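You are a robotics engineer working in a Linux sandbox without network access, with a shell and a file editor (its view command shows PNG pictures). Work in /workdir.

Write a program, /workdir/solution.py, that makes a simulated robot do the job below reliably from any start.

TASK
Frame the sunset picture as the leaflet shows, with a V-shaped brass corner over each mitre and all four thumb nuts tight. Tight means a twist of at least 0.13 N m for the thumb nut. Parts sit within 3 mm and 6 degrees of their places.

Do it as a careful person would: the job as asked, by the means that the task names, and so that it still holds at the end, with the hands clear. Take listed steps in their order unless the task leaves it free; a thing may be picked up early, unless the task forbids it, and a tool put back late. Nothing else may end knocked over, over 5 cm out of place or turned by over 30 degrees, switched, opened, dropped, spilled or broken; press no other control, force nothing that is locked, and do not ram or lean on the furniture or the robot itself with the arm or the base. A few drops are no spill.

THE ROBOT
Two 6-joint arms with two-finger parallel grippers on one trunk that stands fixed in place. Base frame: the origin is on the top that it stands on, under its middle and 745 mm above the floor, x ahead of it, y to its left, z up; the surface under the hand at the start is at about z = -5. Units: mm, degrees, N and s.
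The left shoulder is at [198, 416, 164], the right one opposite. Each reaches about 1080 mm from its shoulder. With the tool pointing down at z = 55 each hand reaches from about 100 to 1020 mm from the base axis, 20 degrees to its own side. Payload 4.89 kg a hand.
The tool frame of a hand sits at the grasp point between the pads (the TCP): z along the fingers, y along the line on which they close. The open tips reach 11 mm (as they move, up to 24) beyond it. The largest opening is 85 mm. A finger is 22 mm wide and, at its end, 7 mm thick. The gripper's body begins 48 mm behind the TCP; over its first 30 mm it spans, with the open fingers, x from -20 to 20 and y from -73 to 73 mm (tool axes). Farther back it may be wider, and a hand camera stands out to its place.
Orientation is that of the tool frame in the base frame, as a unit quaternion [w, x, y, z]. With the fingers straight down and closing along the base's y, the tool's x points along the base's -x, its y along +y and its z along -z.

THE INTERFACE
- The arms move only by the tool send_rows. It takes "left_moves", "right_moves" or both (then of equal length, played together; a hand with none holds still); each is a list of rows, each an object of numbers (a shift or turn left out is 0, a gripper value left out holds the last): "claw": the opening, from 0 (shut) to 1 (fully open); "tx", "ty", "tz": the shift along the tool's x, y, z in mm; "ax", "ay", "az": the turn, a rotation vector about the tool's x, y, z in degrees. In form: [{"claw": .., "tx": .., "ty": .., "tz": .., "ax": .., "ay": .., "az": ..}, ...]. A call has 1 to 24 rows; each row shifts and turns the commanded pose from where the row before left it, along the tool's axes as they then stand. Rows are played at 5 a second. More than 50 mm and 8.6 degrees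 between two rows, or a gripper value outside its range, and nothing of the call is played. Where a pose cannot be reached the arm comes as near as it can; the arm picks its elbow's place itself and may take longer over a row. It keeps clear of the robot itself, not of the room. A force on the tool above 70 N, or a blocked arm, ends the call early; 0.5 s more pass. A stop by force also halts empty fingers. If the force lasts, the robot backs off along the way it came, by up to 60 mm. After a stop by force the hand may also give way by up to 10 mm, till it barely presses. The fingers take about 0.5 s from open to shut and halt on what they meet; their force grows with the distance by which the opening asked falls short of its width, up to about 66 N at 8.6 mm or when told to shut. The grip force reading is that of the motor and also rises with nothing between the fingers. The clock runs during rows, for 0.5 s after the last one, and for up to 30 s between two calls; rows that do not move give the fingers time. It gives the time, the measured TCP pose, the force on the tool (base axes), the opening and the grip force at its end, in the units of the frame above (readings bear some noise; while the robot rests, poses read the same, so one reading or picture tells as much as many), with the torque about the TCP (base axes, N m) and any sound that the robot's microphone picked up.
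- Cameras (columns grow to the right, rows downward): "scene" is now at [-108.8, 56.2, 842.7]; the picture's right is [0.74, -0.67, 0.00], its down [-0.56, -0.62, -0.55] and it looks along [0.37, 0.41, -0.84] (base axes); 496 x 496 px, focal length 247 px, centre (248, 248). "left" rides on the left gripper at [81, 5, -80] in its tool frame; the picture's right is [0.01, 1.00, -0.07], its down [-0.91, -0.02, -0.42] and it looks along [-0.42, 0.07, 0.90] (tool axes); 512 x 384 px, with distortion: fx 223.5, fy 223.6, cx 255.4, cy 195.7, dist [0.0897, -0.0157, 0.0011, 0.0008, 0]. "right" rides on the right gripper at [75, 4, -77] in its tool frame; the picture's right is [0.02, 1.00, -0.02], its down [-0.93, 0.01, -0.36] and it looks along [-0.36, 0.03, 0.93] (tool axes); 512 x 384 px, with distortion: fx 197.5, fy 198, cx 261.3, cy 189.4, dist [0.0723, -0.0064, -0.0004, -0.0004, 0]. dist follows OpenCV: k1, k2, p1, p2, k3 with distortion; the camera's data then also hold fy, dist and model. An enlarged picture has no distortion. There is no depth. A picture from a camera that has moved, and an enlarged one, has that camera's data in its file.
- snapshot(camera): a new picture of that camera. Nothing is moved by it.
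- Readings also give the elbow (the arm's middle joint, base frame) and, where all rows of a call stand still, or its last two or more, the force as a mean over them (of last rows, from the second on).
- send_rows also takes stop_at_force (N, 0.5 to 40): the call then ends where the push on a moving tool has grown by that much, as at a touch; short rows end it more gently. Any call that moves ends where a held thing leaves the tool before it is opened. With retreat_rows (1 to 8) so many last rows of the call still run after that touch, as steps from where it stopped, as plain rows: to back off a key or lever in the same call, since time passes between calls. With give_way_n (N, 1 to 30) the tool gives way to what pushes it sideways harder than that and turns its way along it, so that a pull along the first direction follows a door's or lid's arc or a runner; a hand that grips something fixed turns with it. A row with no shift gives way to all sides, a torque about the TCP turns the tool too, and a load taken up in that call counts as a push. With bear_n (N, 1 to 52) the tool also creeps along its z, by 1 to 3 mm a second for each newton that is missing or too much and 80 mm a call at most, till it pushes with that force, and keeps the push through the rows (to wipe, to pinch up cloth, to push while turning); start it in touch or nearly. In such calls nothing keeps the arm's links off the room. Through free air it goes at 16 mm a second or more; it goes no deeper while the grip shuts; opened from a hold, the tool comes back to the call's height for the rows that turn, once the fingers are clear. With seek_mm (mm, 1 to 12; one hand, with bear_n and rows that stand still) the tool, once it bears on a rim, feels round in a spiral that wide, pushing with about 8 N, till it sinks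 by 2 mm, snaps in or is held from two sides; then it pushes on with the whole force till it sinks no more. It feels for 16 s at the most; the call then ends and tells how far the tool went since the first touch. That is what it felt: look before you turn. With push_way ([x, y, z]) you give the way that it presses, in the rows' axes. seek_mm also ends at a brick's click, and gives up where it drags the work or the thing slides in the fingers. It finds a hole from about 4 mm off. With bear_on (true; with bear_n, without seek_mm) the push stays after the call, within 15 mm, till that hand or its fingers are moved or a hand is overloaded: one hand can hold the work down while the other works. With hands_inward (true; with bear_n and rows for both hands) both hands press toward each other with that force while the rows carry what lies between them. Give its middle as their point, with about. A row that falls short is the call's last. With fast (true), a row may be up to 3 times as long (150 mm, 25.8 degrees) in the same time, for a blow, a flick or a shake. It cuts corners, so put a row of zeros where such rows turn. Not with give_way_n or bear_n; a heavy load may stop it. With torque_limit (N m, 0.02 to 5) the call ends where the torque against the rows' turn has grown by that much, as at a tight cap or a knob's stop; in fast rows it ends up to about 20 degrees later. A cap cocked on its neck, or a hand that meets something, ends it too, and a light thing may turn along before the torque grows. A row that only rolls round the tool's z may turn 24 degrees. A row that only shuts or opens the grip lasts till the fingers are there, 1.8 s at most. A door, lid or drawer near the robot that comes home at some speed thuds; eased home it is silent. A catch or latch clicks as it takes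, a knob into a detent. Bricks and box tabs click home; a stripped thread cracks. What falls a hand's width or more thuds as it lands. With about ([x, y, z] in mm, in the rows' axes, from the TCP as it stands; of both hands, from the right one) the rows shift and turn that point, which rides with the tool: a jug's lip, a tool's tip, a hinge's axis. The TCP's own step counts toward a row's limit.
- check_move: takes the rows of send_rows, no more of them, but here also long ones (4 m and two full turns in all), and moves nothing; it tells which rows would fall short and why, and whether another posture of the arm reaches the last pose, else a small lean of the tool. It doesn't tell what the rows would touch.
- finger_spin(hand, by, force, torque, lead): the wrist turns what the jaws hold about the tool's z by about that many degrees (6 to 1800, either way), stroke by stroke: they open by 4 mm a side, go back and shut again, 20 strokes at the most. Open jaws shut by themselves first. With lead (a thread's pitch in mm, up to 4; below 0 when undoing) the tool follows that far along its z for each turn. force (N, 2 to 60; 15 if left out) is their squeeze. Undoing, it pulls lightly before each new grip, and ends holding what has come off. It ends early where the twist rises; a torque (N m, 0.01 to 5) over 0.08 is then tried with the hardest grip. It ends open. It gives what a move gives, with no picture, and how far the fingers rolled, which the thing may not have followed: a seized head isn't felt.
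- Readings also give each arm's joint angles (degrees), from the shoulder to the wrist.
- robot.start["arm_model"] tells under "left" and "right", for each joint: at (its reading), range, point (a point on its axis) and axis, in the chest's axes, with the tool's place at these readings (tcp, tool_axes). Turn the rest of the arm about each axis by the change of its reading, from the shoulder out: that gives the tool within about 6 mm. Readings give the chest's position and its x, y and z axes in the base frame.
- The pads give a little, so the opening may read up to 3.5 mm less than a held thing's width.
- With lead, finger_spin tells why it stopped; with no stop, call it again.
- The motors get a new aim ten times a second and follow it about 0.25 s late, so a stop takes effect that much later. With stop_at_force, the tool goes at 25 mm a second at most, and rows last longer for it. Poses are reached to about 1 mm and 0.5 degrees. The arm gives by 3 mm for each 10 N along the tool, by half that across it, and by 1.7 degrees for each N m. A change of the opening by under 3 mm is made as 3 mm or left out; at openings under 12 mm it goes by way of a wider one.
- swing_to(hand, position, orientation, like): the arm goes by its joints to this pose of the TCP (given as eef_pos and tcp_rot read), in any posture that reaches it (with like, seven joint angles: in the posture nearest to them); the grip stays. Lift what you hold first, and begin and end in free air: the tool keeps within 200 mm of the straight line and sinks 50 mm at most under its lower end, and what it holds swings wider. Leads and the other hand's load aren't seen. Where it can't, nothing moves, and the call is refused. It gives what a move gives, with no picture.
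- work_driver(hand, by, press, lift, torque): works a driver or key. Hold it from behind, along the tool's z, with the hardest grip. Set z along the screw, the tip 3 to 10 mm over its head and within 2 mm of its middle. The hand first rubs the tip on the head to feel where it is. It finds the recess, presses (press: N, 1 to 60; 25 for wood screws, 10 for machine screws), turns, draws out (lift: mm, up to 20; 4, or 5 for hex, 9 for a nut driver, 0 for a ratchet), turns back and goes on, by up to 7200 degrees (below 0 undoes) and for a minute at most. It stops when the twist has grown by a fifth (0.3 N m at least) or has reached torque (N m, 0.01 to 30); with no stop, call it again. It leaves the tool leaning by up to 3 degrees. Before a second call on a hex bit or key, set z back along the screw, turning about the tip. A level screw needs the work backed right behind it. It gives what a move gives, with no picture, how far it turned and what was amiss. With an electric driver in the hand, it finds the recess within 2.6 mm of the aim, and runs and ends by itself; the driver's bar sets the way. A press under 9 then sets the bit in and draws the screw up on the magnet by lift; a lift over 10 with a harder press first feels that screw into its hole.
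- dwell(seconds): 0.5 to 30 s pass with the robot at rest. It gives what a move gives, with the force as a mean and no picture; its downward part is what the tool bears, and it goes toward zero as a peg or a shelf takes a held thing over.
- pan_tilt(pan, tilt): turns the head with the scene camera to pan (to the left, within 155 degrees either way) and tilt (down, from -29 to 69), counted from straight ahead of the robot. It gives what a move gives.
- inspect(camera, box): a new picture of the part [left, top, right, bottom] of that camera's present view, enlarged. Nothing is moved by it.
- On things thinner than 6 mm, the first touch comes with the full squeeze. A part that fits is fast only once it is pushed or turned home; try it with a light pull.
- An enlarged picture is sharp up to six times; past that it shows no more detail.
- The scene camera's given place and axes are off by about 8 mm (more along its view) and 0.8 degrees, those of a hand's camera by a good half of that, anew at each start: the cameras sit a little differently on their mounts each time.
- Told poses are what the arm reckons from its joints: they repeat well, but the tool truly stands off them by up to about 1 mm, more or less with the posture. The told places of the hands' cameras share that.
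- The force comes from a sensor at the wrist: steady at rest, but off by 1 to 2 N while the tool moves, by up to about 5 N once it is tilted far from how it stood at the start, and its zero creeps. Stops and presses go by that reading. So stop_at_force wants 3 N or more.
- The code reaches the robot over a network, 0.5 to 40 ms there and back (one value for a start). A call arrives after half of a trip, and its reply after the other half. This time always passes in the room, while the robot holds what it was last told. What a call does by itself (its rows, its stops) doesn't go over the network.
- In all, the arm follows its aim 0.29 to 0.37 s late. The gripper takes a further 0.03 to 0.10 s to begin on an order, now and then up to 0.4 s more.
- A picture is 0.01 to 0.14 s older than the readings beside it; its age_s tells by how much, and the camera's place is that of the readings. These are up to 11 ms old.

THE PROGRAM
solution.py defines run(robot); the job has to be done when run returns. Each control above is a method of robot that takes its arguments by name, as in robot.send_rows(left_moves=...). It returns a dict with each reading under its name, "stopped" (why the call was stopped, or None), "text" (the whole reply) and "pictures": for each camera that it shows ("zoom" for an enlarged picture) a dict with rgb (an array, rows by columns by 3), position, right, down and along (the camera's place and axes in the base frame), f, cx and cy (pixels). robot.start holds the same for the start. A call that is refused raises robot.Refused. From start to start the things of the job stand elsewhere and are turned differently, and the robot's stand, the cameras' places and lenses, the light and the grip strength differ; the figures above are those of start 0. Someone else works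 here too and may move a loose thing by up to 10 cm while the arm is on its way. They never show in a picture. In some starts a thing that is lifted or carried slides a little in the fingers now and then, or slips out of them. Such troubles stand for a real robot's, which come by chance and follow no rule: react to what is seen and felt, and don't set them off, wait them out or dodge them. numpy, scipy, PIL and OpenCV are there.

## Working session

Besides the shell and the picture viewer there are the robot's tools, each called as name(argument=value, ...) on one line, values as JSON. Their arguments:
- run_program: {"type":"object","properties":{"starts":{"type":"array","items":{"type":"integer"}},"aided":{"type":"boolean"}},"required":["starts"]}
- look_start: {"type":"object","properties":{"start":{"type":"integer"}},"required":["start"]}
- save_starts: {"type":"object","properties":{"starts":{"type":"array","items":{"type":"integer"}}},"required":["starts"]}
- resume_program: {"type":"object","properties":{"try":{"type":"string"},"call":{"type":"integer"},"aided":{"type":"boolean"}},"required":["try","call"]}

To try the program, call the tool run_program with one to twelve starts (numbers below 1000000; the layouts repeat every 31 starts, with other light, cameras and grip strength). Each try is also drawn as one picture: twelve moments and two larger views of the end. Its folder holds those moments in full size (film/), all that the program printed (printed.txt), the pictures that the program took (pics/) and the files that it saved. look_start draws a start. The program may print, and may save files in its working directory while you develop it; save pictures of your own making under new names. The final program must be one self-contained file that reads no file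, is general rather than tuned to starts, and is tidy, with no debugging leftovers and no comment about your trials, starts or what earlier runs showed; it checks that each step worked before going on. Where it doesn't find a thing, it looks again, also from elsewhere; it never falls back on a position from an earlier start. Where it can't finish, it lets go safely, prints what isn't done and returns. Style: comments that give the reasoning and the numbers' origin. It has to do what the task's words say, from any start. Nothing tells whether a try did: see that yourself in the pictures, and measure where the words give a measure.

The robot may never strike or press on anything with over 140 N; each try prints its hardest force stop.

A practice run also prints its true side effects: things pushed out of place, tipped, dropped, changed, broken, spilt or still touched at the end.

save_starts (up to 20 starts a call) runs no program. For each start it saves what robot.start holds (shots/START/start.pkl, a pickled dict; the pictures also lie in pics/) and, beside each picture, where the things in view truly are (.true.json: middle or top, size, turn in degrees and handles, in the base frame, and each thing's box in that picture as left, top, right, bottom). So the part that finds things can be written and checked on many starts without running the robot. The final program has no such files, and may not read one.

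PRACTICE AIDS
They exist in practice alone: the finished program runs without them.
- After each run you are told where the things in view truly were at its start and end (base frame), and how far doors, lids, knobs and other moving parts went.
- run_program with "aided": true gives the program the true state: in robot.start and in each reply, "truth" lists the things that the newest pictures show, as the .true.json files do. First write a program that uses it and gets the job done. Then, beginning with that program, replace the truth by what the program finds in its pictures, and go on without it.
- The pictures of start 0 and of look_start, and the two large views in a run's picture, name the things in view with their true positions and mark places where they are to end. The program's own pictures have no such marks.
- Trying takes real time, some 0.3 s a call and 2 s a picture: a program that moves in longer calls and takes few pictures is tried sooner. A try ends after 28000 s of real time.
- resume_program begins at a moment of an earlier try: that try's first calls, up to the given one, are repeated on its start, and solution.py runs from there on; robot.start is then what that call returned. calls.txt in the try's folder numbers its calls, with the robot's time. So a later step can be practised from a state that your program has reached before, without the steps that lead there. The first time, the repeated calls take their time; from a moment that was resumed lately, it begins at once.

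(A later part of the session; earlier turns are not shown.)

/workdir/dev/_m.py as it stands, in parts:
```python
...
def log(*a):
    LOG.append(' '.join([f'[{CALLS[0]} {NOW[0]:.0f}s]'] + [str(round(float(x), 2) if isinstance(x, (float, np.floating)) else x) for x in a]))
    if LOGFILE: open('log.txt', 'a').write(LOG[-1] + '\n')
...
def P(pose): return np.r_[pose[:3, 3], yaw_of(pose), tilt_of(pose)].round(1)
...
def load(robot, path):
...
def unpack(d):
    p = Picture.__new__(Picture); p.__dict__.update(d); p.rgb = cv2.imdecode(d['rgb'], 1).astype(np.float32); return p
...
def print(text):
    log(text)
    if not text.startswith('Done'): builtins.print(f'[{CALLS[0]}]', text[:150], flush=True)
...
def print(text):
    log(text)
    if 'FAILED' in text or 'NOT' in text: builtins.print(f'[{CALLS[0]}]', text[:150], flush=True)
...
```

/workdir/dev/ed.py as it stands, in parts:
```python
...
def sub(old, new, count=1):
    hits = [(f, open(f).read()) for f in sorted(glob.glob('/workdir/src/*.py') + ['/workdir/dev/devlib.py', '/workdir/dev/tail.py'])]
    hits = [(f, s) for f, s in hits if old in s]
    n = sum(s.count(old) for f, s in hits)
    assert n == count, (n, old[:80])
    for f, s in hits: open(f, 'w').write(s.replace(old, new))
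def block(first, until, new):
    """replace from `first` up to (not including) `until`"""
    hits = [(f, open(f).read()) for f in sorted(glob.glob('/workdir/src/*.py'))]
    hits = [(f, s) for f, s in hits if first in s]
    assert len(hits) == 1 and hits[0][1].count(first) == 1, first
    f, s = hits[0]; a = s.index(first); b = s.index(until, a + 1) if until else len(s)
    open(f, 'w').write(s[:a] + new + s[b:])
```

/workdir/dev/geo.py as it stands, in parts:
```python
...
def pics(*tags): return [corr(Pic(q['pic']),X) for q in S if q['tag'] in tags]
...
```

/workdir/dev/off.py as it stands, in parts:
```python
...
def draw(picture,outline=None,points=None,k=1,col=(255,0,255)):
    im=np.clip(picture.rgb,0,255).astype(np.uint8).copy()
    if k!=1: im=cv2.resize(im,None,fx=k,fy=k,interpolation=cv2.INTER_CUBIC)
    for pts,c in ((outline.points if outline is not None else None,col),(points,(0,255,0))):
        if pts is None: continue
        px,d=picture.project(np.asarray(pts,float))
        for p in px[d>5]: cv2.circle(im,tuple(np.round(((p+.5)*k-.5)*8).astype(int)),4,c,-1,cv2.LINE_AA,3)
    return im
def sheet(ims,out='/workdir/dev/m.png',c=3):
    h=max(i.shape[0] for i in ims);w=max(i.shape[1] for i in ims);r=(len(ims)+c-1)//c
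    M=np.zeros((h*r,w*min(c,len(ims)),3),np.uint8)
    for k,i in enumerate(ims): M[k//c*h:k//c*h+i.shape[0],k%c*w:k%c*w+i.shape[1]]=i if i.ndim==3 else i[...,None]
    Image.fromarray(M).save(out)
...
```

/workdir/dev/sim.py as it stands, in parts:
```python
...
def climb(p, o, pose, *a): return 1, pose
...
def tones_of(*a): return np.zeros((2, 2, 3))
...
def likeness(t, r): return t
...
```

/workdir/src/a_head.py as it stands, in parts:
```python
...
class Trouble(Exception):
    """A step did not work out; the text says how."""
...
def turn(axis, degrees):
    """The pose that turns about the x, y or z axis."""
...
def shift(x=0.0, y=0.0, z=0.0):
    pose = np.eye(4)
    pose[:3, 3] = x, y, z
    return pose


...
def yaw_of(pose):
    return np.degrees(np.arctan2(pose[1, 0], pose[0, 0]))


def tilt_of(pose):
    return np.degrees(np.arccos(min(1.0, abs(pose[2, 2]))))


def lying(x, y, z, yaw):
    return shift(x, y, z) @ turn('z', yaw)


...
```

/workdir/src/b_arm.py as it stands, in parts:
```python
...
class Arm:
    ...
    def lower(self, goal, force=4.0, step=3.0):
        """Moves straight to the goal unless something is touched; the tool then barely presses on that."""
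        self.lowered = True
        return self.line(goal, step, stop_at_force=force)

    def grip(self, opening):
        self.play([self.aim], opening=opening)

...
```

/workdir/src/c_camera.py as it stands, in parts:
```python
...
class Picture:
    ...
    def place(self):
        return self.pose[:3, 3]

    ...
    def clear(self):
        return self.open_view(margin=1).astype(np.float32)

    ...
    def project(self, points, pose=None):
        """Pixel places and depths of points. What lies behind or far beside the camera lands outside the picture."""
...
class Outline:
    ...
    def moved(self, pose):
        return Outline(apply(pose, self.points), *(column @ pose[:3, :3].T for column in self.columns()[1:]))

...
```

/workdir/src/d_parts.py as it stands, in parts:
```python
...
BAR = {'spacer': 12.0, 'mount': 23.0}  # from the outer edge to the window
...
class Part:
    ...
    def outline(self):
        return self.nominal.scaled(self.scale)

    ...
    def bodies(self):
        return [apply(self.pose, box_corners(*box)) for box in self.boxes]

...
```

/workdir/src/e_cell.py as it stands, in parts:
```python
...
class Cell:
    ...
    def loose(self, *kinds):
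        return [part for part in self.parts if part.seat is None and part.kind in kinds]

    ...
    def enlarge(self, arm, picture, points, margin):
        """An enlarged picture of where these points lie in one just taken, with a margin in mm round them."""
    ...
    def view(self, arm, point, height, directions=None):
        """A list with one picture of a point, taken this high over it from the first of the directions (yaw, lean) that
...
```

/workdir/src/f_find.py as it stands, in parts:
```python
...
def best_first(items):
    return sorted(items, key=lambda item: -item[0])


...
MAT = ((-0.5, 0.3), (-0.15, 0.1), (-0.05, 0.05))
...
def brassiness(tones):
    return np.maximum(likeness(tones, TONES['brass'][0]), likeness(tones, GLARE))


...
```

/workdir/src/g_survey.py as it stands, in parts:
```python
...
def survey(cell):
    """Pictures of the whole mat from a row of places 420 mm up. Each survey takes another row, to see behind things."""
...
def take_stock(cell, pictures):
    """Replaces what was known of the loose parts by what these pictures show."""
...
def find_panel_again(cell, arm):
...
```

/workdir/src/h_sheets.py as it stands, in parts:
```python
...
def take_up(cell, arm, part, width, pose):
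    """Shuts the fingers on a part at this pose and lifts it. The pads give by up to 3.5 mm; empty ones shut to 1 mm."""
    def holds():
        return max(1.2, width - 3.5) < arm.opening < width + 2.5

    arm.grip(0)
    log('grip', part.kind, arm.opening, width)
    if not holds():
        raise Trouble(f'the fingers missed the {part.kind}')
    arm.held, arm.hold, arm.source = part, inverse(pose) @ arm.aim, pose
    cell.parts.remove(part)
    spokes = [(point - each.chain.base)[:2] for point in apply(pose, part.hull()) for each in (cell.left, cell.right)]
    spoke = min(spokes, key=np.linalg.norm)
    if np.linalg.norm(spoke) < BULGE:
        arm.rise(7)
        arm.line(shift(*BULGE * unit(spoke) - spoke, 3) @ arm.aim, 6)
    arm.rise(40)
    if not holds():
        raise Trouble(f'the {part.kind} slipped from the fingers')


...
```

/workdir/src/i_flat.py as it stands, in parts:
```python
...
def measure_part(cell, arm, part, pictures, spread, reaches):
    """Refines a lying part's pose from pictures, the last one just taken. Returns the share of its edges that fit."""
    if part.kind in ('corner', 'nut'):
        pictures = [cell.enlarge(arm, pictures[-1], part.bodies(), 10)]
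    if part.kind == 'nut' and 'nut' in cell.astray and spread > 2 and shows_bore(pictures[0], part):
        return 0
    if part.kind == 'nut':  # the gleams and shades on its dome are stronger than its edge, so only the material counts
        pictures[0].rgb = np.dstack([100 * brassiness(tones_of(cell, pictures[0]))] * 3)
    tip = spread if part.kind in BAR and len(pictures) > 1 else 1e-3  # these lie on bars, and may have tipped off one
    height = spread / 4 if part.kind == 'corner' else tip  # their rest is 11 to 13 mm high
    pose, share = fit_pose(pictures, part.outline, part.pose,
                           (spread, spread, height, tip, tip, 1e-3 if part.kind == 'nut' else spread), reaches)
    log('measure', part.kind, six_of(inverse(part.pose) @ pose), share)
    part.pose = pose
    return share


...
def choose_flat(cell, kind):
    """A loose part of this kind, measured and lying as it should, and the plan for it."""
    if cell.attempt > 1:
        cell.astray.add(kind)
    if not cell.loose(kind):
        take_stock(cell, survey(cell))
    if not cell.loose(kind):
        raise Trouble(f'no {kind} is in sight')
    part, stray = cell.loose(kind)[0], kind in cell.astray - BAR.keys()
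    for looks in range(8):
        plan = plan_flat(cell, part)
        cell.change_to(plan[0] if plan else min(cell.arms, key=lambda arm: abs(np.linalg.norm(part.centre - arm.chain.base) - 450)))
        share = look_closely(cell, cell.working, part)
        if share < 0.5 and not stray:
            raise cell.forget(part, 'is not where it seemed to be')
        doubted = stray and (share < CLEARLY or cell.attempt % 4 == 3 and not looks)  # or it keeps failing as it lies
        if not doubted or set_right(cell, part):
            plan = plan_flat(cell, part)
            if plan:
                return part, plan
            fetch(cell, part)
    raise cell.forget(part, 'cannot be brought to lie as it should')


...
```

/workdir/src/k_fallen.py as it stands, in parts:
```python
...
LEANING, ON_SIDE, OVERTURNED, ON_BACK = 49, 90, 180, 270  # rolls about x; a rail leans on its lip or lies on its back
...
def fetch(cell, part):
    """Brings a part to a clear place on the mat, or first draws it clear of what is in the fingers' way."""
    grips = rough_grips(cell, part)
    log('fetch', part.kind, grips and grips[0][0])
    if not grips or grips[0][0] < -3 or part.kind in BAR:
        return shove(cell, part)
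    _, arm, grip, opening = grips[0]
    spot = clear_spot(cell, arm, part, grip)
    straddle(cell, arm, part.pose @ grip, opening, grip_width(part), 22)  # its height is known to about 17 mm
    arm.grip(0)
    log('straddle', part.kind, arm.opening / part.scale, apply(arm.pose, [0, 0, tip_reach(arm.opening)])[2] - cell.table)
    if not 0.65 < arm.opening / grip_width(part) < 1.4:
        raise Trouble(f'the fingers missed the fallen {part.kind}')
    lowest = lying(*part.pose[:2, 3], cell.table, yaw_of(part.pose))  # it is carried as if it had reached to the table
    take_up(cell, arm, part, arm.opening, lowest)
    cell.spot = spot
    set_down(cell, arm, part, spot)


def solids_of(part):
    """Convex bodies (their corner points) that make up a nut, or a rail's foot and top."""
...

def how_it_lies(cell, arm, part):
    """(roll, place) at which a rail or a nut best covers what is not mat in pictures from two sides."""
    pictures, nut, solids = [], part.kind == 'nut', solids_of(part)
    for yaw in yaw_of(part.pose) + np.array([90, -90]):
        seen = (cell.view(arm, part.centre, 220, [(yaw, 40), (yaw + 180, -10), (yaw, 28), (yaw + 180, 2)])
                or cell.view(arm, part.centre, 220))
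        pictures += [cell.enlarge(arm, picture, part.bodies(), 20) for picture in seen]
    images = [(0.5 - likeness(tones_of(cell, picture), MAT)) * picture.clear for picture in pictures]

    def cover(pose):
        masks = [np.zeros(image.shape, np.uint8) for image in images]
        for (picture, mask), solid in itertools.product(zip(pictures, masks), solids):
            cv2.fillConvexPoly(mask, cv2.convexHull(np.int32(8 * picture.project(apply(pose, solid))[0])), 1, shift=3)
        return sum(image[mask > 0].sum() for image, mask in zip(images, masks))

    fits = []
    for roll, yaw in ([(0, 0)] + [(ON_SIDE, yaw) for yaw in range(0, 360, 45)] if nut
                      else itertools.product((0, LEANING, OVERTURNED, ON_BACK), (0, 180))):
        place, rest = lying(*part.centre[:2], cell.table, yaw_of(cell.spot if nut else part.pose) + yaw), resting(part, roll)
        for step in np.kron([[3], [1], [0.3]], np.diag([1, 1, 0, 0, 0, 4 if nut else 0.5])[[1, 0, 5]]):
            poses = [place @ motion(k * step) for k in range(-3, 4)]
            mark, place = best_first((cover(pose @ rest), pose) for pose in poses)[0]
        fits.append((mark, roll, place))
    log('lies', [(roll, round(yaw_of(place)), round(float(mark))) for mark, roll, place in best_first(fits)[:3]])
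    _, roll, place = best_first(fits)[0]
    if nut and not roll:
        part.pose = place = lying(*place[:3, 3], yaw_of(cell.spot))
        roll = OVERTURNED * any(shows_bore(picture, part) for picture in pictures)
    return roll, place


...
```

```bash
cd /workdir && cp -r src old/src_ctx9 && cat dev/ed.py && cat > /tmp/e1.py <<'EOF'
exec(open('/workdir/dev/ed.py').read())
sub("""    images = [(0.5 - likeness(tones_of(cell, picture), MAT)) * picture.clear for picture in pictures]
""", """    tones = [tones_of(cell, picture) for picture in pictures]  # beside a nut, its shadow would count for too much
    images = [(brassiness(tone) - 0.5 if nut else 0.5 - likeness(tone, MAT)) * picture.clear for tone, picture in zip(tones, pictures)]
""")
sub("""    \"\"\"(roll, place) at which a rail or a nut best covers what is not mat in pictures from two sides.\"\"\"
""", """    \"\"\"(roll, place) at which a rail or a nut best covers what is not mat in pictures from two sides.

    The ends of a nut on its side look alike, so it is taken to lie as a turn on the clear place leaves it. If it was
    the other way round, it gets right side up in three turns instead of one.\"\"\"
""")
sub("[(ON_SIDE, yaw) for yaw in range(0, 360, 45)] if nut", "[(ON_SIDE, yaw) for yaw in (-45, 0, 45)] if nut")
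sub("    if not grips or grips[0][0] < -3 or part.kind in BAR:\n", "    if not grips or grips[0][0] < (-3, -0.5)[cell.attempt % 2] or part.kind in BAR:  # a tight grip is tried every other time\n")
sub("""    if not holds():
        raise Trouble(f'the fingers missed the {part.kind}')
""", """    if not holds():
        if part.kind == 'corner' and 2 < arm.opening < 6:  # they have stood it on edge, so they lay it over again
            arm.grip(13)
            arm.lower(shift(z=22) @ arm.aim @ shift(y=25), force=5)
        raise Trouble(f'the fingers missed the {part.kind}')
""")
sub("""    if not cell.loose(kind):
        take_stock(cell, survey(cell))
    if not cell.loose(kind):
        raise Trouble(f'no {kind} is in sight')
    part, stray = cell.loose(kind)[0], kind in cell.astray - BAR.keys()
""", """    stray = kind in cell.astray - BAR.keys()
    if stray:  # it may have pushed the frame, whose own parts must not be taken for it
        find_panel_again(cell, cell.working)
    if not cell.loose(kind):
        take_stock(cell, survey(cell))
    if not cell.loose(kind):
        raise Trouble(f'no {kind} is in sight')
    part = cell.loose(kind)[0]
""")
EOF
python3 /tmp/e1.py; cat dev/off.py; sed -n 1,60p dev/t44.py
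```

```text
import glob
def sub(old, new, count=1):
    hits = [(f, open(f).read()) for f in sorted(glob.glob('/workdir/src/*.py') + ['/workdir/dev/devlib.py', '/workdir/dev/tail.py'])]
    hits = [(f, s) for f, s in hits if old in s]
    n = sum(s.count(old) for f, s in hits)
    assert n == count, (n, old[:80])
    for f, s in hits: open(f, 'w').write(s.replace(old, new))
def block(first, until, new):
    """replace from `first` up to (not including) `until`"""
    hits = [(f, open(f).read()) for f in sorted(glob.glob('/workdir/src/*.py'))]
    hits = [(f, s) for f, s in hits if first in s]
    assert len(hits) == 1 and hits[0][1].count(first) == 1, first
    f, s = hits[0]; a = s.index(first); b = s.index(until, a + 1) if until else len(s)
    open(f, 'w').write(s[:a] + new + s[b:])
# offline helpers: from dev.off import *
import sys,os,pickle,glob,json
exec(''.join(open(f).read() for f in sorted(glob.glob('/workdir/src/[a-y]_*.py'))))
exec(open('/workdir/dev/devlib.py').read())
from PIL import Image,ImageDraw
def draw(picture,outline=None,points=None,k=1,col=(255,0,255)):
    im=np.clip(picture.rgb,0,255).astype(np.uint8).copy()
    if k!=1: im=cv2.resize(im,None,fx=k,fy=k,interpolation=cv2.INTER_CUBIC)
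    for pts,c in ((outline.points if outline is not None else None,col),(points,(0,255,0))):
        if pts is None: continue
        px,d=picture.project(np.asarray(pts,float))
        for p in px[d>5]: cv2.circle(im,tuple(np.round(((p+.5)*k-.5)*8).astype(int)),4,c,-1,cv2.LINE_AA,3)
    return im
def sheet(ims,out='/workdir/dev/m.png',c=3):
    h=max(i.shape[0] for i in ims);w=max(i.shape[1] for i in ims);r=(len(ims)+c-1)//c
    M=np.zeros((h*r,w*min(c,len(ims)),3),np.uint8)
    for k,i in enumerate(ims): M[k//c*h:k//c*h+i.shape[0],k%c*w:k%c*w+i.shape[1]]=i if i.ndim==3 else i[...,None]
    Image.fromarray(M).save(out)
def rectify(picture,frame,xr,yr,step=0.5):
    xs,ys=np.meshgrid(np.arange(*xr,step),np.arange(*yr,step)[::-1])
    px,d=picture.project(apply(frame,np.stack([xs,ys,0*xs],-1)))
    im=picture.colours(px); im[(px<0).any(-1)|(px>picture.size-1).any(-1)]=0
    return np.clip(im,0,255).astype(np.uint8)
# builds dev/stray.pkl: picture pairs with a fallen rail near the middle
exec(open('dev/off.py').read())
cases=[]
for run in sorted(glob.glob('runs/03[67]_start*')+glob.glob('runs/0[4-9]*_start*')+glob.glob('runs/03[89]_start*')):
    if not os.path.exists(run+'/pics.pkl') or not os.path.exists(run+'/state_7.pkl'): continue
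    pics=[p for p in pickle.load(open(run+'/pics.pkl','rb')) if p['distortion'].any()]
    states=sorted((pickle.load(open(f,'rb'))['calls'],f) for f in glob.glob(run+'/state_[0-9]*.pkl'))
    done=[]
    for a,b in zip(pics,pics[1:]):
        if not(80<np.linalg.norm(a['pose'][:3,3]-b['pose'][:3,3])<250 and abs(a['pose'][2,3]-b['pose'][2,3])<6 and 225<a['pose'][2,3]<300 and b['call']-a['call']<7): continue
        mid=np.mean([p['pose'][:3,3]-(d:=p['pose'][:3,:3]@[0,-.174,.985])*240/d[2] for p in (a,b)],0)
        for t in b['truth']:
            if 'rail' in t['name'] and t['tilt']>20 and np.linalg.norm((t['centre']-mid)[:2])<170:
                if sum(np.linalg.norm(d-t['centre'])<30 for d in done)>1: continue
                if t['centre'][2]<12 and len(done)>3: continue
                done.append(np.array(t['centre']))
                cases.append(dict(run=run,state=[f for c,f in states if c<a['call']][-1],pics=[a,b],t=t,mid=mid))
pickle.dump(cases,open('dev/stray.pkl','wb')); print(len(cases))
```

```bash
cd /workdir && sed -n '/^class Arm/,$p' src/b_arm.py; cat dev/tail.py dev/devlib.py
```

```text
class Arm:
    """One arm: its last readings, the pose last commanded (rows count from that one) and what it holds."""

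    def __init__(self, cell, name):
        start = cell.robot.start
        chest = shift(*start['chest position'])
        chest[:3, :3] = np.array(start['chest axes']).T
        self.cell, self.name = cell, name
        self.chain = Chain(start['arm_model'][name], chest)
        self.aim, self.doubt = self.pose, np.diag(LANDING ** 2)
        self.parking = self.joints
        self.held = self.hold = self.source = None  # the part in the fingers, the tool's pose on it, and where it lay
        self.barred = []  # joint angles at which the robot would not let the arm go on
        self.lowered = False  # whether the fingers are down among things
        self.mounts = []  # the camera's told pose on the tool, once for each picture
        self.camera_error = np.zeros(6)
        self.calibrated = False
        self.note_mount(start['pictures'][name])

    def reading(self, what):
        return self.cell.readings[f'{self.name}_{what}']

    @property
    def pose(self):
        w, x, y, z = self.reading('tcp_rot')
        pose = shift(*self.reading('eef_pos'))
        pose[:3, :3] = Rotation.from_quat([x, y, z, w]).as_matrix()
        return pose

    @property
    def joints(self):
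        return np.array(self.reading('joint angles'))[self.chain.used]

    @property
    def force(self):
        return np.array(self.reading('force'))

    @property
    def torque(self):
        return np.array(self.reading('wrist_torque'))

    @property
    def opening(self):
        return self.reading('opening')

    @property
    def load(self):
        """Points on what the hand holds, in the tool frame."""
        return apply(inverse(self.hold), self.held.hull()) if self.held else NOTHING

    def note_mount(self, data):
        self.mounts.append(inverse(self.pose) @ told_pose(data))

    @property
    def mount(self):
        """The told pose of the camera on the tool. The mean evens out the rounding of the tool's quaternion."""
        first = self.mounts[0]
        return first @ motion(np.median([six_of(inverse(first) @ mount) for mount in self.mounts], axis=0))

    def rows(self, poses):
        """Rows from the commanded pose through these poses, and where they end. A step too long for a row is split.

        Rows are rounded to 0.1 mm and degrees, so each one takes up what the rounding of the last has left over."""
        rows, here = [], self.aim
        for pose in poses:
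            distance, angle = apart(here, pose)
            count, first = int(max(distance / 49, angle / 8.3)) + 1, here
            for i in range(1, count + 1):
                step = np.round(six_of(inverse(here) @ between(first, pose, i / count)), 1)
                rows.append(dict(zip(('tx', 'ty', 'tz', 'ax', 'ay', 'az'), step.tolist())))
                here = here @ motion(step)
        return rows, here

    def send(self, rows, **options):
        """Plays rows. True if the force or torque limit that was asked for ended them; any other stop is trouble."""
        reply = self.cell.call('send_rows', **{f'{self.name}_moves': rows}, **options)
        stopped = reply['stopped'] or ''
        if 'out of reach' in reply['text']:
            self.barred.append(self.joints)
            stopped = stopped or 'a pose is out of reach'
        if stopped:
            self.reset_aim()
        if stopped and 'asked' not in stopped:
            raise (Trouble if 'left the tool' in stopped else Blocked)(f'the {self.name} arm: {stopped}')
        return bool(stopped)

    def play(self, poses, opening=None, **options):
        """Moves through the poses, one row each. True if a touch ended the move."""
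        rows, end = self.rows(poses)
        path = sum(abs(row[key]) for row in rows for key in ('tx', 'ty', 'tz'))
        if opening is not None:
            rows[0]['claw'] = float(np.clip(opening / 85, 0, 1))
        if any(self.send(rows[i:i + 24], **options) for i in range(0, len(rows), 24)):
            return True
        back = inverse(end) @ self.aim
        self.aim = end
        # The commanded pose is never told, and 0.1 degrees of error in it grow to 1 mm over a long move. So a Kalman
        # filter corrects it from each landing in free air.
        carry = np.kron(np.eye(2), back[:3, :3])
        carry[:3, 3:] = np.radians(np.cross(back[:3, 3], back[:3, :3].T).T)
        self.doubt = carry @ self.doubt @ carry.T + np.diag(LANDING ** 2) / 25
        error = six_of(inverse(self.aim) @ self.pose)
        if path > 50 and not options and np.max(np.abs(error) / LANDING) > 8:  # a stop under load has thrown it off
            self.reset_aim()
        elif path > 2 and not options:
            gain = self.doubt @ np.linalg.inv(self.doubt + np.diag(LANDING ** 2))
            self.aim, self.doubt = self.aim @ motion(gain @ error), self.doubt - gain @ self.doubt
        return False

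    def reset_aim(self):
        """After a stop the robot counts from where the tool stands."""
        self.aim, self.doubt = self.pose, np.diag(LANDING ** 2)

    def line(self, goal, step=30.0, **options):
        """Moves straight to the goal in rows of this many mm."""
        distance, angle = apart(self.aim, goal)
        count = int(max(distance / step, angle / min(8, step))) + 1
        return self.play([between(self.aim, goal, (i + 1) / count) for i in range(count)], **options)

    def rise(self, height):
        """Straight up, gently at first."""
        self.play([shift(z=height * share) @ self.aim for share in (0.06, 0.18, 0.36, 0.64, 1)])
        self.lowered = False

    def lower(self, goal, force=4.0, step=3.0):
        """Moves straight to the goal unless something is touched; the tool then barely presses on that."""
        self.lowered = True
        return self.line(goal, step, stop_at_force=force)

    def grip(self, opening):
        self.play([self.aim], opening=opening)

    def settle(self, goal):
        """Goes to a pose in free air. The joints stick within 0.5 mm, so a poor landing is made anew from aside."""
        self.line(goal)
        for attempt in range(3):
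            if np.hypot(*(inverse(goal) @ self.pose)[:2, 3]) < 0.45 + 0.1 * attempt:
                break
            self.play([goal @ shift(2, 2 - 4 * (attempt % 2), -2), goal, goal])

    def roll(self, angle, advance=0.0, **options):
        """Advances along the tool, then turns the last joint to this angle in the 24 degree rows allowed for that."""
        degrees = angle - self.chain.roll_sign * self.joints[5]
        count = int(abs(degrees) / 23.9) + 1
        step = round(degrees / count, 1)
        self.aim = self.aim @ lying(0, 0, advance, step * count)
        return self.send([{'tz': advance}] + [{'az': step}] * count, **options)

    def wiggle(self, radius, force):
        """Bears down with this force while it circles twice, as one eases a part onto pins."""
        centre = self.aim
        ring = [shift(*apply(turn('z', angle), [radius, 0, 0])) @ centre for angle in range(0, 720, 60)]
        way = {'push_way': np.round(-centre[2, :3], 3).tolist()} if tilt_of(centre) > 5 else {}
        self.play([centre, *ring, centre, centre], bear_n=force, **way)
        # The push stays on after the call, and the arm gives 0.3 mm for each newton of it.
        self.aim = shift(z=self.pose[2, 3] - 0.3 * force - centre[2, 3]) @ centre
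        self.doubt[2, 2] += 1

def print(text):
    log(text)
    if not text.startswith('Done'): builtins.print(f'[{CALLS[0]}]', text[:150], flush=True)
def run(robot):
    global LOGFILE
    LOGFILE = True; index = -1
    try:
        if RESUME: cell = load(robot, f'/workdir/runs/{RESUME[0]}/state_{RESUME[1]}.pkl')
        else: cell = Cell(robot); START[0] = dict(robot.start, pictures={k: dict(v, rgb=None) for k, v in robot.start['pictures'].items()})
        if RESUME and len(RESUME) > 2:
            kind, x, y, CALLS[0] = RESUME[2:]; cell.astray.add(kind); part = cell.loose(kind)[0]; part.pose = lying(x, y, cell.table, yaw_of(part.pose))
            for a in cell.left, cell.right: a.reset_aim()
            cell.working = max((cell.left, cell.right), key=lambda a: np.abs(a.joints - a.parking).max())
        for index, step in list(enumerate(STEPS))[RESUME[1] if RESUME else 0:LAST]:
            save(cell, index); log('STEP', index, step[0])
            if not carry_out(cell, *step): print(f'NOT DONE from step {index}'); break
        else: save(cell, index + 1); log('STEP', index + 1)
        if cell.panel: cell.attempt = 0; cell.view(cell.working, cell.panel.pose[:3, 3], 230); log('final panel', P(cell.panel.pose), cell.scale)
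        carry_out(cell, 'taking the hands clear', lambda cell: cell.park(cell.working))
    except Exception: builtins.print(traceback.format_exc()[-700:])
    builtins.print(f'end step {index} sim {NOW[0]:.0f} real {time.time() - T0:.0f} cpu {time.process_time():.0f}')
    dump()

import pickle, os, time, traceback, builtins
np.set_printoptions(suppress=True, precision=2, linewidth=200)
TRACE = []; CALLS = [0]; TRUTH = {}; DEBUG = []; START = [None]; NOW = [0]; LOG = []; T0 = time.time()
def log(*a):
    LOG.append(' '.join([f'[{CALLS[0]} {NOW[0]:.0f}s]'] + [str(round(float(x), 2) if isinstance(x, (float, np.floating)) else x) for x in a]))
    if LOGFILE: open('log.txt', 'a').write(LOG[-1] + '\n')
LOGFILE = False
_call = Cell.call
def call(self, name, **kw):
    CALLS[0] += 1
    r = _call(self, name, **kw); NOW[0] = r.get('time', NOW[0])
    if r.get('truth'): TRUTH['now'] = r['truth']
    TRACE.append(dict(call=CALLS[0], name=name, args=kw, **{k: v for k, v in r.items() if k != 'pictures'}))
    for line in r.get('text', '').split('\n'):
        if any(w in line.lower() for w in ('sound', 'heard', 'left the', 'slid', 'short', 'thud', 'crack', 'click')): log('   TEXT', line[:200])
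    return r
Cell.call = call
def P(pose): return np.r_[pose[:3, 3], yaw_of(pose), tilt_of(pose)].round(1)
def save(cell, name):
    part = lambda p: {k: v for k, v in p.__dict__.items() if not k.startswith('nominal')}
    state = dict(cell={k: v for k, v in cell.__dict__.items() if k not in ('parts', 'left', 'right', 'panel', 'robot', 'working', 'readings')}, parts=[part(p) for p in cell.parts], panel=part(cell.panel) if cell.panel else None,
                 readings={k: v for k, v in cell.readings.items() if k not in ('pictures', 'truth')}, working=cell.working.name,
                 arms={a.name: {k: v for k, v in a.__dict__.items() if k not in ('cell', 'chain')} for a in (cell.left, cell.right)}, calls=CALLS[0], start=START[0])
    pickle.dump(state, open(f'state_{name}.pkl', 'wb'))
def load(robot, path):
    state = pickle.load(open(path, 'rb'))
    class Fake: start = state['start']
    cell = Cell(Fake); cell.robot = robot; START[0] = state['start']
    cell.__dict__.update(state['cell']); cell.readings.update(state['readings']); cell.readings.update(robot and robot.start or {}); cell.working = getattr(cell, state['working'])
    def part(d):
        p = Part(d['kind'], d['pose'], d['scale']); p.__dict__.update(d); return p
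    cell.parts = [part(d) for d in state['parts']]; cell.panel = part(state['panel']) if state['panel'] else None
    for a in (cell.left, cell.right): a.__dict__.update(state['arms'][a.name])
    CALLS[0] = state['calls']
    return cell
NAMES = {'frame back panel': 'panel', 'sunset picture': 'picture', 'black spacer': 'spacer', 'cream window mount': 'mount', 'clear pane': 'pane',
         'long frame rail': 'long rail', 'short frame rail': 'short rail', 'brass corner': 'corner', 'thumb nut': 'nut'}
def truth_pose(t, s):
    k = NAMES[t['name']]; T = lying(*t['centre'], t['yaw'])
    if k == 'panel': return T @ shift(z=(13 - 24.25) * s)
    if k in ('picture', 'pane') and t['tilt'] > 45: return T @ turn('x', 90) @ shift(z=-1.5 * s)
    if k in THICKNESS: return T @ shift(z=-THICKNESS[k] / 2 * s)
    if k in RAIL_HALF: return T @ turn('z', 180) @ shift(0, -3 * s, -11 * s)
    if k == 'corner': return T @ turn('z', 180) @ shift(17.5 * s, 17.5 * s, -2 * s)
    return T @ shift(z=-6.75 * s)
def from_truth(cell, things):
    s = [t for t in things if t['name'] == 'frame back panel'][0]['size'][0] / 238
    cell.scale = s
    for t in things:
        if t['name'] in NAMES:
            p = Part(NAMES[t['name']], truth_pose(t, s), s)
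            if p.kind == 'panel': cell.panel = p
            else: cell.parts.append(p)
        if t['name'] == 'framing leaflet': cell.leaflet = lying(*t['centre'][:2], t['foot_top_z'][0], t['yaw'] + 90) @ shift(-t['size'][1] / 2)
FITS = []; PICS = []
def pack(p): return dict({k: v for k, v in p.__dict__.items() if k not in ('clear', 'grain')}, rgb=cv2.imencode('.jpg', p.rgb.astype(np.uint8), [cv2.IMWRITE_JPEG_QUALITY, 97, cv2.IMWRITE_JPEG_SAMPLING_FACTOR, cv2.IMWRITE_JPEG_SAMPLING_FACTOR_444])[1])
def unpack(d):
    p = Picture.__new__(Picture); p.__dict__.update(d); p.rgb = cv2.imdecode(d['rgb'], 1).astype(np.float32); return p
_fit_pose = fit_pose
def fit_pose(pictures, outline, pose, spread, reaches=(4, 2, 1), frame=None, hidden=(), tolerance=0.7):
    r = _fit_pose(pictures, outline, pose, spread, reaches, frame, hidden, tolerance)
    if LOGFILE: FITS.append(dict(call=CALLS[0], pictures=[pack(p) for p in pictures], outline=outline.columns(), pose=pose, spread=spread, reaches=reaches, frame=frame, hidden=hidden, tolerance=tolerance, result=r))
    return r
_init = Picture.__init__
def init(self, *a, **k):
    _init(self, *a, **k); self.call = CALLS[0]; self.truth = TRUTH.get('now')
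    if LOGFILE:
        PICS.append(self)
        if len(PICS) > 12: PICS[-13] = pack(PICS[-13])
Picture.__init__ = init
def dump():
    pickle.dump(TRACE, open('trace.pkl', 'wb'))
    pickle.dump(dict(fits=FITS, debug=DEBUG), open('fits.pkl', 'wb')); pickle.dump([p if isinstance(p, dict) else pack(p) for p in PICS], open('pics.pkl', 'wb'))
```

```bash
cd /workdir && cat > dev/t46.py <<'EOF'
exec(open('dev/off.py').read())
import re
bad = n = 0
for run in sorted(glob.glob('runs/040_start*')+glob.glob('runs/037_start202')):
    L = open(run+'/log.txt').read().split('\n'); pics = None; step = 0; spot = None
    for l in L:
        m = re.match(r'\[(\d+) .*STEP (\d+)', l)
        if m: step = int(m[2])
        m = re.match(r'\[(\d+) .*spot \[(.*?)\]', l)
        if m: spot = [float(x) for x in m[2].split()]
        m = re.match(r'\[(\d+) .*lies', l)
        if m and step >= 16:
            c = int(m[1]); pics = pics or pickle.load(open(run+'/pics.pkl','rb'))
            zs = [unpack(p) for p in pics if c - 6 <= p['call'] <= c and not p['distortion'].any()][-2:]
            cell = load(None, f'{run}/state_{step}.pkl'); cell.spot = lying(*spot[:4])
            t = min((t for t in zs[-1].truth if 'nut' in t['name']), key=lambda t: np.linalg.norm(np.array(t['centre'][:2]) - spot[:2]))
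            part = Part('nut', lying(t['centre'][0] + 2, t['centre'][1] - 2, cell.table, 0), cell.scale)
            it = iter(zs); cell.view = lambda *a: [None]; cell.enlarge = lambda *a: next(it)
            LOG.clear(); roll, place = how_it_lies(cell, cell.left, part)
            ok = abs(roll - t['tilt']) < 20; bad += not ok; n += 1
            print(run[-3:], c, t['tilt'], roll, '' if ok else 'WRONG', (place[:2, 3] - t['centre'][:2]).round(1), LOG[0][12:], [x[-5:] for x in LOG[1:]])
print(bad, n)
EOF
python3 dev/t46.py | cut -c1-170 | awk 'NR%2==0 || /WRONG/'
```

```text
130 739 180 90 WRONG [ 1.5 -1.4] s [(90, 13, 2946), (90, -119, 2929), (90, -106, 2874)] []
130 764 81 90  [ 1.4 -0.8] s [(90, -70, 3579), (90, -69, 3579), (90, -77, 3497)] []
130 810 81 90  [ 1.3 -1.2] s [(90, -69, 3464), (90, -71, 3445), (90, -69, 3440)] []
130 856 81 90  [ 1.4 -0.8] s [(90, -70, 3653), (90, -69, 3644), (90, -77, 3550)] []
134 734 180 90 WRONG [0.8 1.1] s [(90, -163, 3185), (90, -163, 3183), (90, -94, 3029)] []
134 791 180 90 WRONG [-0.1  0.1] s [(90, -119, 3114), (90, -168, 3081), (0, 177, 2909)] []
134 824 180 90 WRONG [0.4 0.5] s [(90, -153, 3456), (90, 169, 3402), (90, 150, 3292)] []
134 859 180 90 WRONG [-0.2  1.3] s [(90, -132, 3026), (90, -143, 3025), (90, 71, 2981)] []
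134 1113 81 90  [0.5 0.8] es [(90, 169, 3474), (90, 167, 3471), (90, 168, 3468)] []
137 890 0 180 WRONG [-15.3  -2.7] s [(0, -83, 0), (90, -80, 0), (90, -11, 0)] [' 0.11']
177 665 180 90 WRONG [-0.6 -1.2] s [(90, -15, 5621), (90, 5, 5616), (90, -26, 5570)] []
177 722 180 90 WRONG [ 0.6 -0.5] s [(90, 64, 3893), (90, 15, 3782), (90, 10, 3765)] []
177 747 81 90  [-0.1 -0.7] s [(90, 11, 5561), (90, 12, 5557), (90, -44, 5166)] []
177 774 180 90 WRONG [-0. -1.] s [(90, 1, 5193), (90, -10, 5176), (90, -11, 5158)] []
177 800 81 90  [-0.2 -0.3] s [(90, 1, 5575), (90, 1, 5574), (90, 1, 5571)] []
177 848 81 90  [-0.3 -0.6] s [(90, 2, 5717), (90, 4, 5716), (90, 2, 5716)] []
177 875 180 90 WRONG [-0.2 -1.7] s [(90, 7, 3864), (90, 69, 3860), (90, 4, 3857)] []
177 901 81 90  [ 0.1 -0.6] s [(90, 2, 5754), (90, 1, 5753), (90, -7, 5633)] []
177 929 180 90 WRONG [-0.4 -1.6] s [(90, -9, 5384), (90, 8, 5372), (90, -26, 5308)] []
177 954 81 90  [-0.5  0.8] s [(90, 9, 4739), (90, 8, 4734), (90, 8, 4733)] []
177 1004 162 90 WRONG [0.9 1.7] s [(90, 59, 3957), (90, 7, 3886), (90, -94, 3843)] []
177 1056 162 90 WRONG [-0.4  1. ] s [(90, -3, 5504), (90, -21, 5467), (90, -50, 5236)] []
177 1108 162 90 WRONG [-0.9  1.5] s [(90, -18, 5075), (90, -38, 4968), (90, 45, 4927)] []
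177 1160 180 90 WRONG [-0.6 -1.2] s [(90, -14, 5441), (90, 9, 5431), (90, -26, 5416)] []
177 1312 85 90  [ 2.2 -0.7] es [(90, 77, 5216), (90, 78, 5200), (90, 84, 5077)] []
177 1360 85 90  [ 2.1 -0.7] es [(90, 77, 5169), (90, 77, 5161), (90, 84, 5034)] []
177 1407 85 90  [ 2.3 -0.7] es [(90, 77, 5183), (90, 78, 5177), (90, 84, 5018)] []
182 637 82 0 WRONG [-10.   10.5] s [(0, -131, 0), (90, -176, 0), (90, -131, 0)] [' 0.01', 'e 0.0']
182 731 180 90 WRONG [ 0.5 -1.1] s [(90, 42, 4385), (90, 44, 4384), (90, 76, 4283)] []
182 783 0 90 WRONG [-0.8 -1.7] s [(90, 4, 4477), (90, 22, 4440), (90, 162, 4432)] []
190 633 0 0  [-15.   -5.7] s [(0, -73, 0), (90, -118, 0), (90, -73, 0)] ['e 0.0', ' 0.01']
190 681 0 0  [-15.   -5.7] s [(0, -73, 0), (90, -118, 0), (90, -73, 0)] ['e 0.0', 'e 0.0']
190 732 0 0  [-15.   -5.7] s [(0, -73, 0), (90, -118, 0), (90, -73, 0)] ['e 0.0', ' 0.01']
190 779 0 0  [-13.9  -2.9] s [(0, -73, 0), (90, -118, 0), (90, -73, 0)] [' 0.01', 'e 0.0']
```

```bash
cd /workdir && sed -n '/    def view/,/    def overview/p;/^def directions_of/,/^$/p' src/e_cell.py && cat > /tmp/e2.py <<'EOF'
exec(open('/workdir/dev/ed.py').read())
block("def how_it_lies", "    def cover(pose)", '''def how_it_lies(cell, arm, part):
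    """(roll, place) at which a part best covers its shape in pictures: from two sides for a rail, from above for a nut.

    The ends of a nut on its side look alike, so it is taken to lie as a turn on the clear place leaves it. If it was
    the other way round, it gets right side up in three turns instead of one."""
    pictures, nut, solids = [], part.kind == 'nut', solids_of(part)
    sides = [[(yaw, 40), (yaw + 180, -10), (yaw, 28), (yaw + 180, 2)] for yaw in yaw_of(part.pose) + np.array([90, -90])]
    for directions in [None] if nut else sides:
        seen = cell.view(arm, part.centre, 220, directions) or cell.view(arm, part.centre, 220)
        pictures += [cell.enlarge(arm, picture, part.bodies(), 20) for picture in seen]
    tones = [tones_of(cell, picture) for picture in pictures]
    images = [picture.clear * (brassiness(tone) - 0.5 if nut else 0.5 - likeness(tone, MAT))
              for tone, picture in zip(tones, pictures)]

''')
sub("([(0, 0)] + [(ON_SIDE, yaw) for yaw in (-45, 0, 45)] if nut", "([(0, 0), (OVERTURNED, 0), (ON_SIDE, -45), (ON_SIDE, 45)] if nut")
sub("    if nut and not roll:\n", "    if nut and roll != ON_SIDE:\n")
EOF
python3 /tmp/e2.py; cat > dev/t46.py <<'EOF'
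exec(open('dev/off.py').read())
import re
bad = n = 0
tones_of = lambda cell, p: p.rgb; brassiness = lambda t: t[..., 0] / 100; shows_bore = lambda *a: False
for run in sorted(glob.glob('runs/040_start*')+glob.glob('runs/037_start202')):
    L = open(run+'/log.txt').read().split('\n'); pics = None; step = 0; spot = [0] * 4; F = None
    for i, l in enumerate(L):
        m = re.match(r'\[(\d+) .*STEP (\d+)', l)
        if m: step = int(m[2])
        m = re.match(r'\[(\d+) .*spot \[(.*?)\]', l)
        if m: spot = [float(x) for x in m[2].split()]
        m = re.match(r'\[(\d+) .*bore', l)
        if m and step >= 16 and 'lies' not in L[i - 1] + L[i - 2]:
            c = int(m[1]); pics = pics or pickle.load(open(run+'/pics.pkl','rb'))
            z = [unpack(p) for p in pics if p['call'] == c][0]
            cell = load(None, f'{run}/state_{step}.pkl'); cell.spot = lying(*spot[:4])
            ts = [t for p in pics if c - 5 <= p['call'] <= c for t in p['truth'] if 'nut' in t['name']]
            t = min(ts, key=lambda t: np.linalg.norm(z.project(np.array([t['centre']]))[0] - z.size / 2))
            if np.linalg.norm(z.project(np.array([t['centre']]))[0] - z.size / 2) > 60 or t['centre'][2] > cell.table + 14: continue
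            part = Part('nut', lying(t['centre'][0] + 2, t['centre'][1] - 2, cell.table, 0), cell.scale)
            cell.view = lambda *a: [None]; cell.enlarge = lambda *a: z
            LOG.clear(); roll, place = how_it_lies(cell, cell.left, part)
            ok = (abs(90 - t['tilt']) < 20) == (roll == 90); bad += not ok; n += 1
            d = z.place - t['centre']
            print(run[-3:], c, t['tilt'], roll, '' if ok else 'WRONG', round(np.degrees(np.arctan2(np.hypot(*d[:2]), d[2]))), (place[:2, 3] - t['centre'][:2]).round(1), LOG[0][15:])
print(bad, n)
EOF
python3 dev/t46.py | cut -c1-170 | awk 'NR%3==0 || /WRONG/ || NF==2'
```

```text
    def view(self, arm, point, height, directions=None):
        """A list with one picture of a point, taken this high over it from the first of the directions (yaw, lean) that
        leaves the arm room; empty if none does. The point shows 10 degrees over the middle, since the fingers take up
        the picture's lower part. At a lean of 15 degrees it is straight below the camera."""
        if arm is not self.working:
            self.change_to(arm)
        if directions is None:
            yaw = self.heading(arm, point) + 70 * self.attempt
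            directions = directions_of(yaw + np.array([0, 180, -90, 90, -45, 45]), (12, -5, 28, -22, 45))
        for room, (yaw, lean) in itertools.product((20, 4), directions):
            tool = turn('z', yaw) @ turn('y', lean) @ DOWN
            camera = tool @ arm.mount
            sight = camera[:3, :3] @ [0, -0.174, 0.985]
            pose = shift(*(point - camera[:3, 3] + sight * height / sight[2])) @ tool
            if self.ease(arm, [pose], arm.load) > room and self.in_sight(arm, pose, point):
                try:
                    self.travel(arm, pose, opening=None if arm.held else 85)
                except NoWay:
                    continue
                picture = self.look(arm)
                picture.hidden = self.arm_bodies(arm)
                return [picture]
        return []


def directions_of(yaws, leans):
def directions_of(yaws, leans):
    return [(yaw, lean) for lean in leans for yaw in yaws]
    return [(yaw, lean) for lean in leans for yaw in yaws]


130 731 180 0  14 [1.8 1.5] (180, -93, 9387), (0, -114, 9292), (90, -5, 8947)]
130 802 81 90  11 [ 1.6 -1.1] (90, -70, 3363), (90, -68, 3363), (0, -93, 3178)]
130 871 81 90  14 [ 1.4 -1.5] (90, -69, 3460), (90, -70, 3454), (0, -101, 3303)]
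134 752 81 90  15 [0.4 0.6] (90, -164, 3019), (90, -161, 2988), (0, 168, 2408)]
134 850 180 0  12 [0.5 0.9] (180, 143, 6868), (0, 136, 6801), (90, -145, 6449)]
134 994 0 0  19 [0.1 0.2] (0, 153, 3026), (180, 146, 3010), (90, -168, 2835)]
134 1105 81 90  10 [0.8 0.8] [(90, 169, 3001), (90, 168, 2979), (0, 162, 2365)]
137 848 81 90  9 [-0.2  0.3] (90, 26, 3833), (90, 22, 3829), (0, -4, 3580)]
177 632 179 0  4 [-0.7 -0.6] (180, 99, 14088), (0, 107, 13818), (90, 106, 12552)]
177 712 180 0  7 [-0.6 -0.5] (180, -10, 15489), (0, -35, 15293), (90, 67, 14085)]
177 792 81 90  6 [-0.4  1. ] (90, 3, 4685), (90, 4, 4671), (0, -44, 4180)]
177 867 180 0  17 [-3.1 -0.8] (180, -17, 15112), (0, -14, 14959), (90, 76, 14546)]
177 946 81 90  18 [0.3 1.2] (90, 5, 3326), (90, 6, 3320), (0, -20, 2841)]
177 1021 81 90  15 [-0.1  0.1] (90, 5, 3399), (90, 6, 3376), (0, -21, 2650)]
177 1100 162 0  15 [-2.  2.] (180, -9, 13847), (0, 4, 13674), (90, 100, 13043)]
177 1181 0 0  7 [-0.9 -0.1] (0, -14, 4161), (180, -28, 4135), (90, -13, 3508)]
177 1304 85 90  15 [ 2.4 -0.8] [(90, 78, 4551), (90, 84, 4512), (0, 58, 3993)]
177 1376 85 90  13 [ 2.3 -0.6] [(90, 78, 3512), (90, 78, 3512), (0, 39, 2842)]
182 666 82 0 WRONG 9 [-0.9  3.8] (180, -124, 8632), (0, -96, 8420), (90, -176, 8288)]
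182 748 82 90  13 [-0.7  0.5] (90, 68, 3392), (90, 67, 3388), (0, 38, 2801)]
182 871 0 0  11 [-1.  -1.2] (0, 49, 3553), (180, 40, 3513), (90, 135, 3246)]
1 63
```

```bash
cd /workdir && cat > /tmp/e3.py <<'EOF'
exec(open('/workdir/dev/ed.py').read())
sub("""    tip = spread if part.kind in BAR and len(pictures) > 1 else 1e-3  # these lie on bars, and may have tipped off one
""", """    tip = spread if part.kind in BAR and len(pictures) > 1 else 1e-3  # these lie on bars, and may have tipped off one
    if tip > 1 and part.kind in cell.astray:  # or hang steeply from the studs
        steps = np.diag([2, 2, 3, 1.5, 1.5, 0.7])[[2, 0, 1, 5, 4, 3] * 3]
        guesses = [part.pose @ turn('x', a) @ turn('y', b) for a, b in itertools.product(range(-16, 17, 8), repeat=2)]
        part.pose = best_first(climb(pictures, part.outline[::2], guess, steps, 4) for guess in guesses)[0][1]
""")
EOF
python3 /tmp/e3.py; cat > dev/t47.py <<'EOF'
exec(open('dev/off.py').read())
import re
for run in sorted(glob.glob('runs/040_start*')+glob.glob('runs/037_start*')):
    L = open(run+'/log.txt').read().split('\n'); F = None; step = 0; on = False
    for i, l in enumerate(L):
        m = re.match(r'\[(\d+) .*STEP (\d+)', l)
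        if m: step = int(m[2]); on = False
        on |= 'DROPPED' in l
        m = re.match(r'\[(\d+) .*measure (spacer|mount)', l)
        if m and on and os.path.exists(run+'/fits.pkl'):
            c = int(m[1]); F = F or pickle.load(open(run+'/fits.pkl','rb'))['fits']
            f = [f for f in F if f['call'] == c][0]
            if len(f['pictures']) < 2: continue
            ps = [unpack(p) for p in f['pictures']]
            cell = load(None, f'{run}/state_{step}.pkl'); cell.astray.add(m[2])
            part = Part(m[2], f['pose'], cell.scale); t0 = time.time()
            share = measure_part(cell, cell.left, part, ps, 4, (8, 5, 3, 1.5))
            t = [t for t in ps[-1].truth if m[2] in t['name'] and 'rest' not in t['name']][0]
            print(run[-3:], c, round(f['result'][1], 2), round(share, 2), (part.centre - t['centre']).round(1), round(tilt_of(part.pose), 1), t['tilt'], round(time.time() - t0, 1))
EOF
python3 dev/t47.py
```

```text
187 193 0.97 0.97 [-0.6 -0.1  0.5] 0.5 1 0.8
190 148 0.92 0.92 [ 0.1  0.1 -0.3] 5.0 5 0.8
191 144 0.8 0.81 [-0.5 -0.3  1. ] 0.4 0 0.8
193 182 0.98 0.98 [0.4 0.1 0.5] 4.7 5 0.8
200 180 0.98 0.98 [ 0.2 -0.5  0.4] 0.3 0 0.8
200 217 0.99 0.99 [0.5 0.2 0.2] 0.2 0 0.8
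200 267 1.0 1.0 [-0.2  0.2  0.2] 0.1 0 0.8
202 180 1.0 1.0 [-0.2  0.5 -0.1] 4.9 5 0.8
137 180 1.0 1.0 [-0.3 -0.1 -0.2] 0.3 0 0.8
154 145 0.8 0.78 [-0.5  0.6 -0.5] 5.7 6 0.8
182 154 0.38 0.9 [-0.9  0.5 -0.2] 0.0 0 0.8
182 186 0.85 0.85 [-1.   0.6 -0.1] 0.1 0 0.8
189 152 0.4 0.63 [  0.9  -2.4 -13.6] 22.9 13 0.8
189 178 0.4 0.61 [-9.1 48.1 -7.4] 17.4 13 0.8
189 203 0.41 0.98 [-0.3  0.3  0.1] 12.9 13 0.8
189 229 0.38 0.46 [-26.9  23.   -8.1] 14.2 13 0.8
189 261 0.41 0.42 [18.2 17.6 -7.2] 10.3 13 0.8
```

```bash
cd /workdir && cat > dev/t48.py <<'EOF'
exec(open('dev/off.py').read())
run='runs/040_start189'; F = pickle.load(open(run+'/fits.pkl','rb'))['fits']; ims=[]
for c in (152,178,229,261):
    f = [f for f in F if f['call'] == c][0]; ps = [unpack(p) for p in f['pictures']]
    cell = load(None, f'{run}/state_4.pkl'); part = Part('spacer', f['pose'], cell.scale)
    t = [t for t in ps[-1].truth if 'spacer' in t['name'] and 'rest' not in t['name']][0]
    print(P(part.pose), t['centre'], t['yaw'])
    ims.append(draw(ps[0], part.outline.moved(part.pose)))
sheet(ims, c=2)
EOF
python3 dev/t48.py
```

```text
[284.  278.6  -4.2  97.6   3.4] [279.0, 281.0, 19.0] -85.0
[275.9 320.7   4.3  92.1   6. ] [279.0, 281.0, 19.0] -85.0
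[253.8 297.7   8.4   5.8   4.7] [279.0, 281.0, 19.0] -85.0
[304.2 297.4  20.9   3.    3. ] [279.0, 281.0, 19.0] -85.0
```

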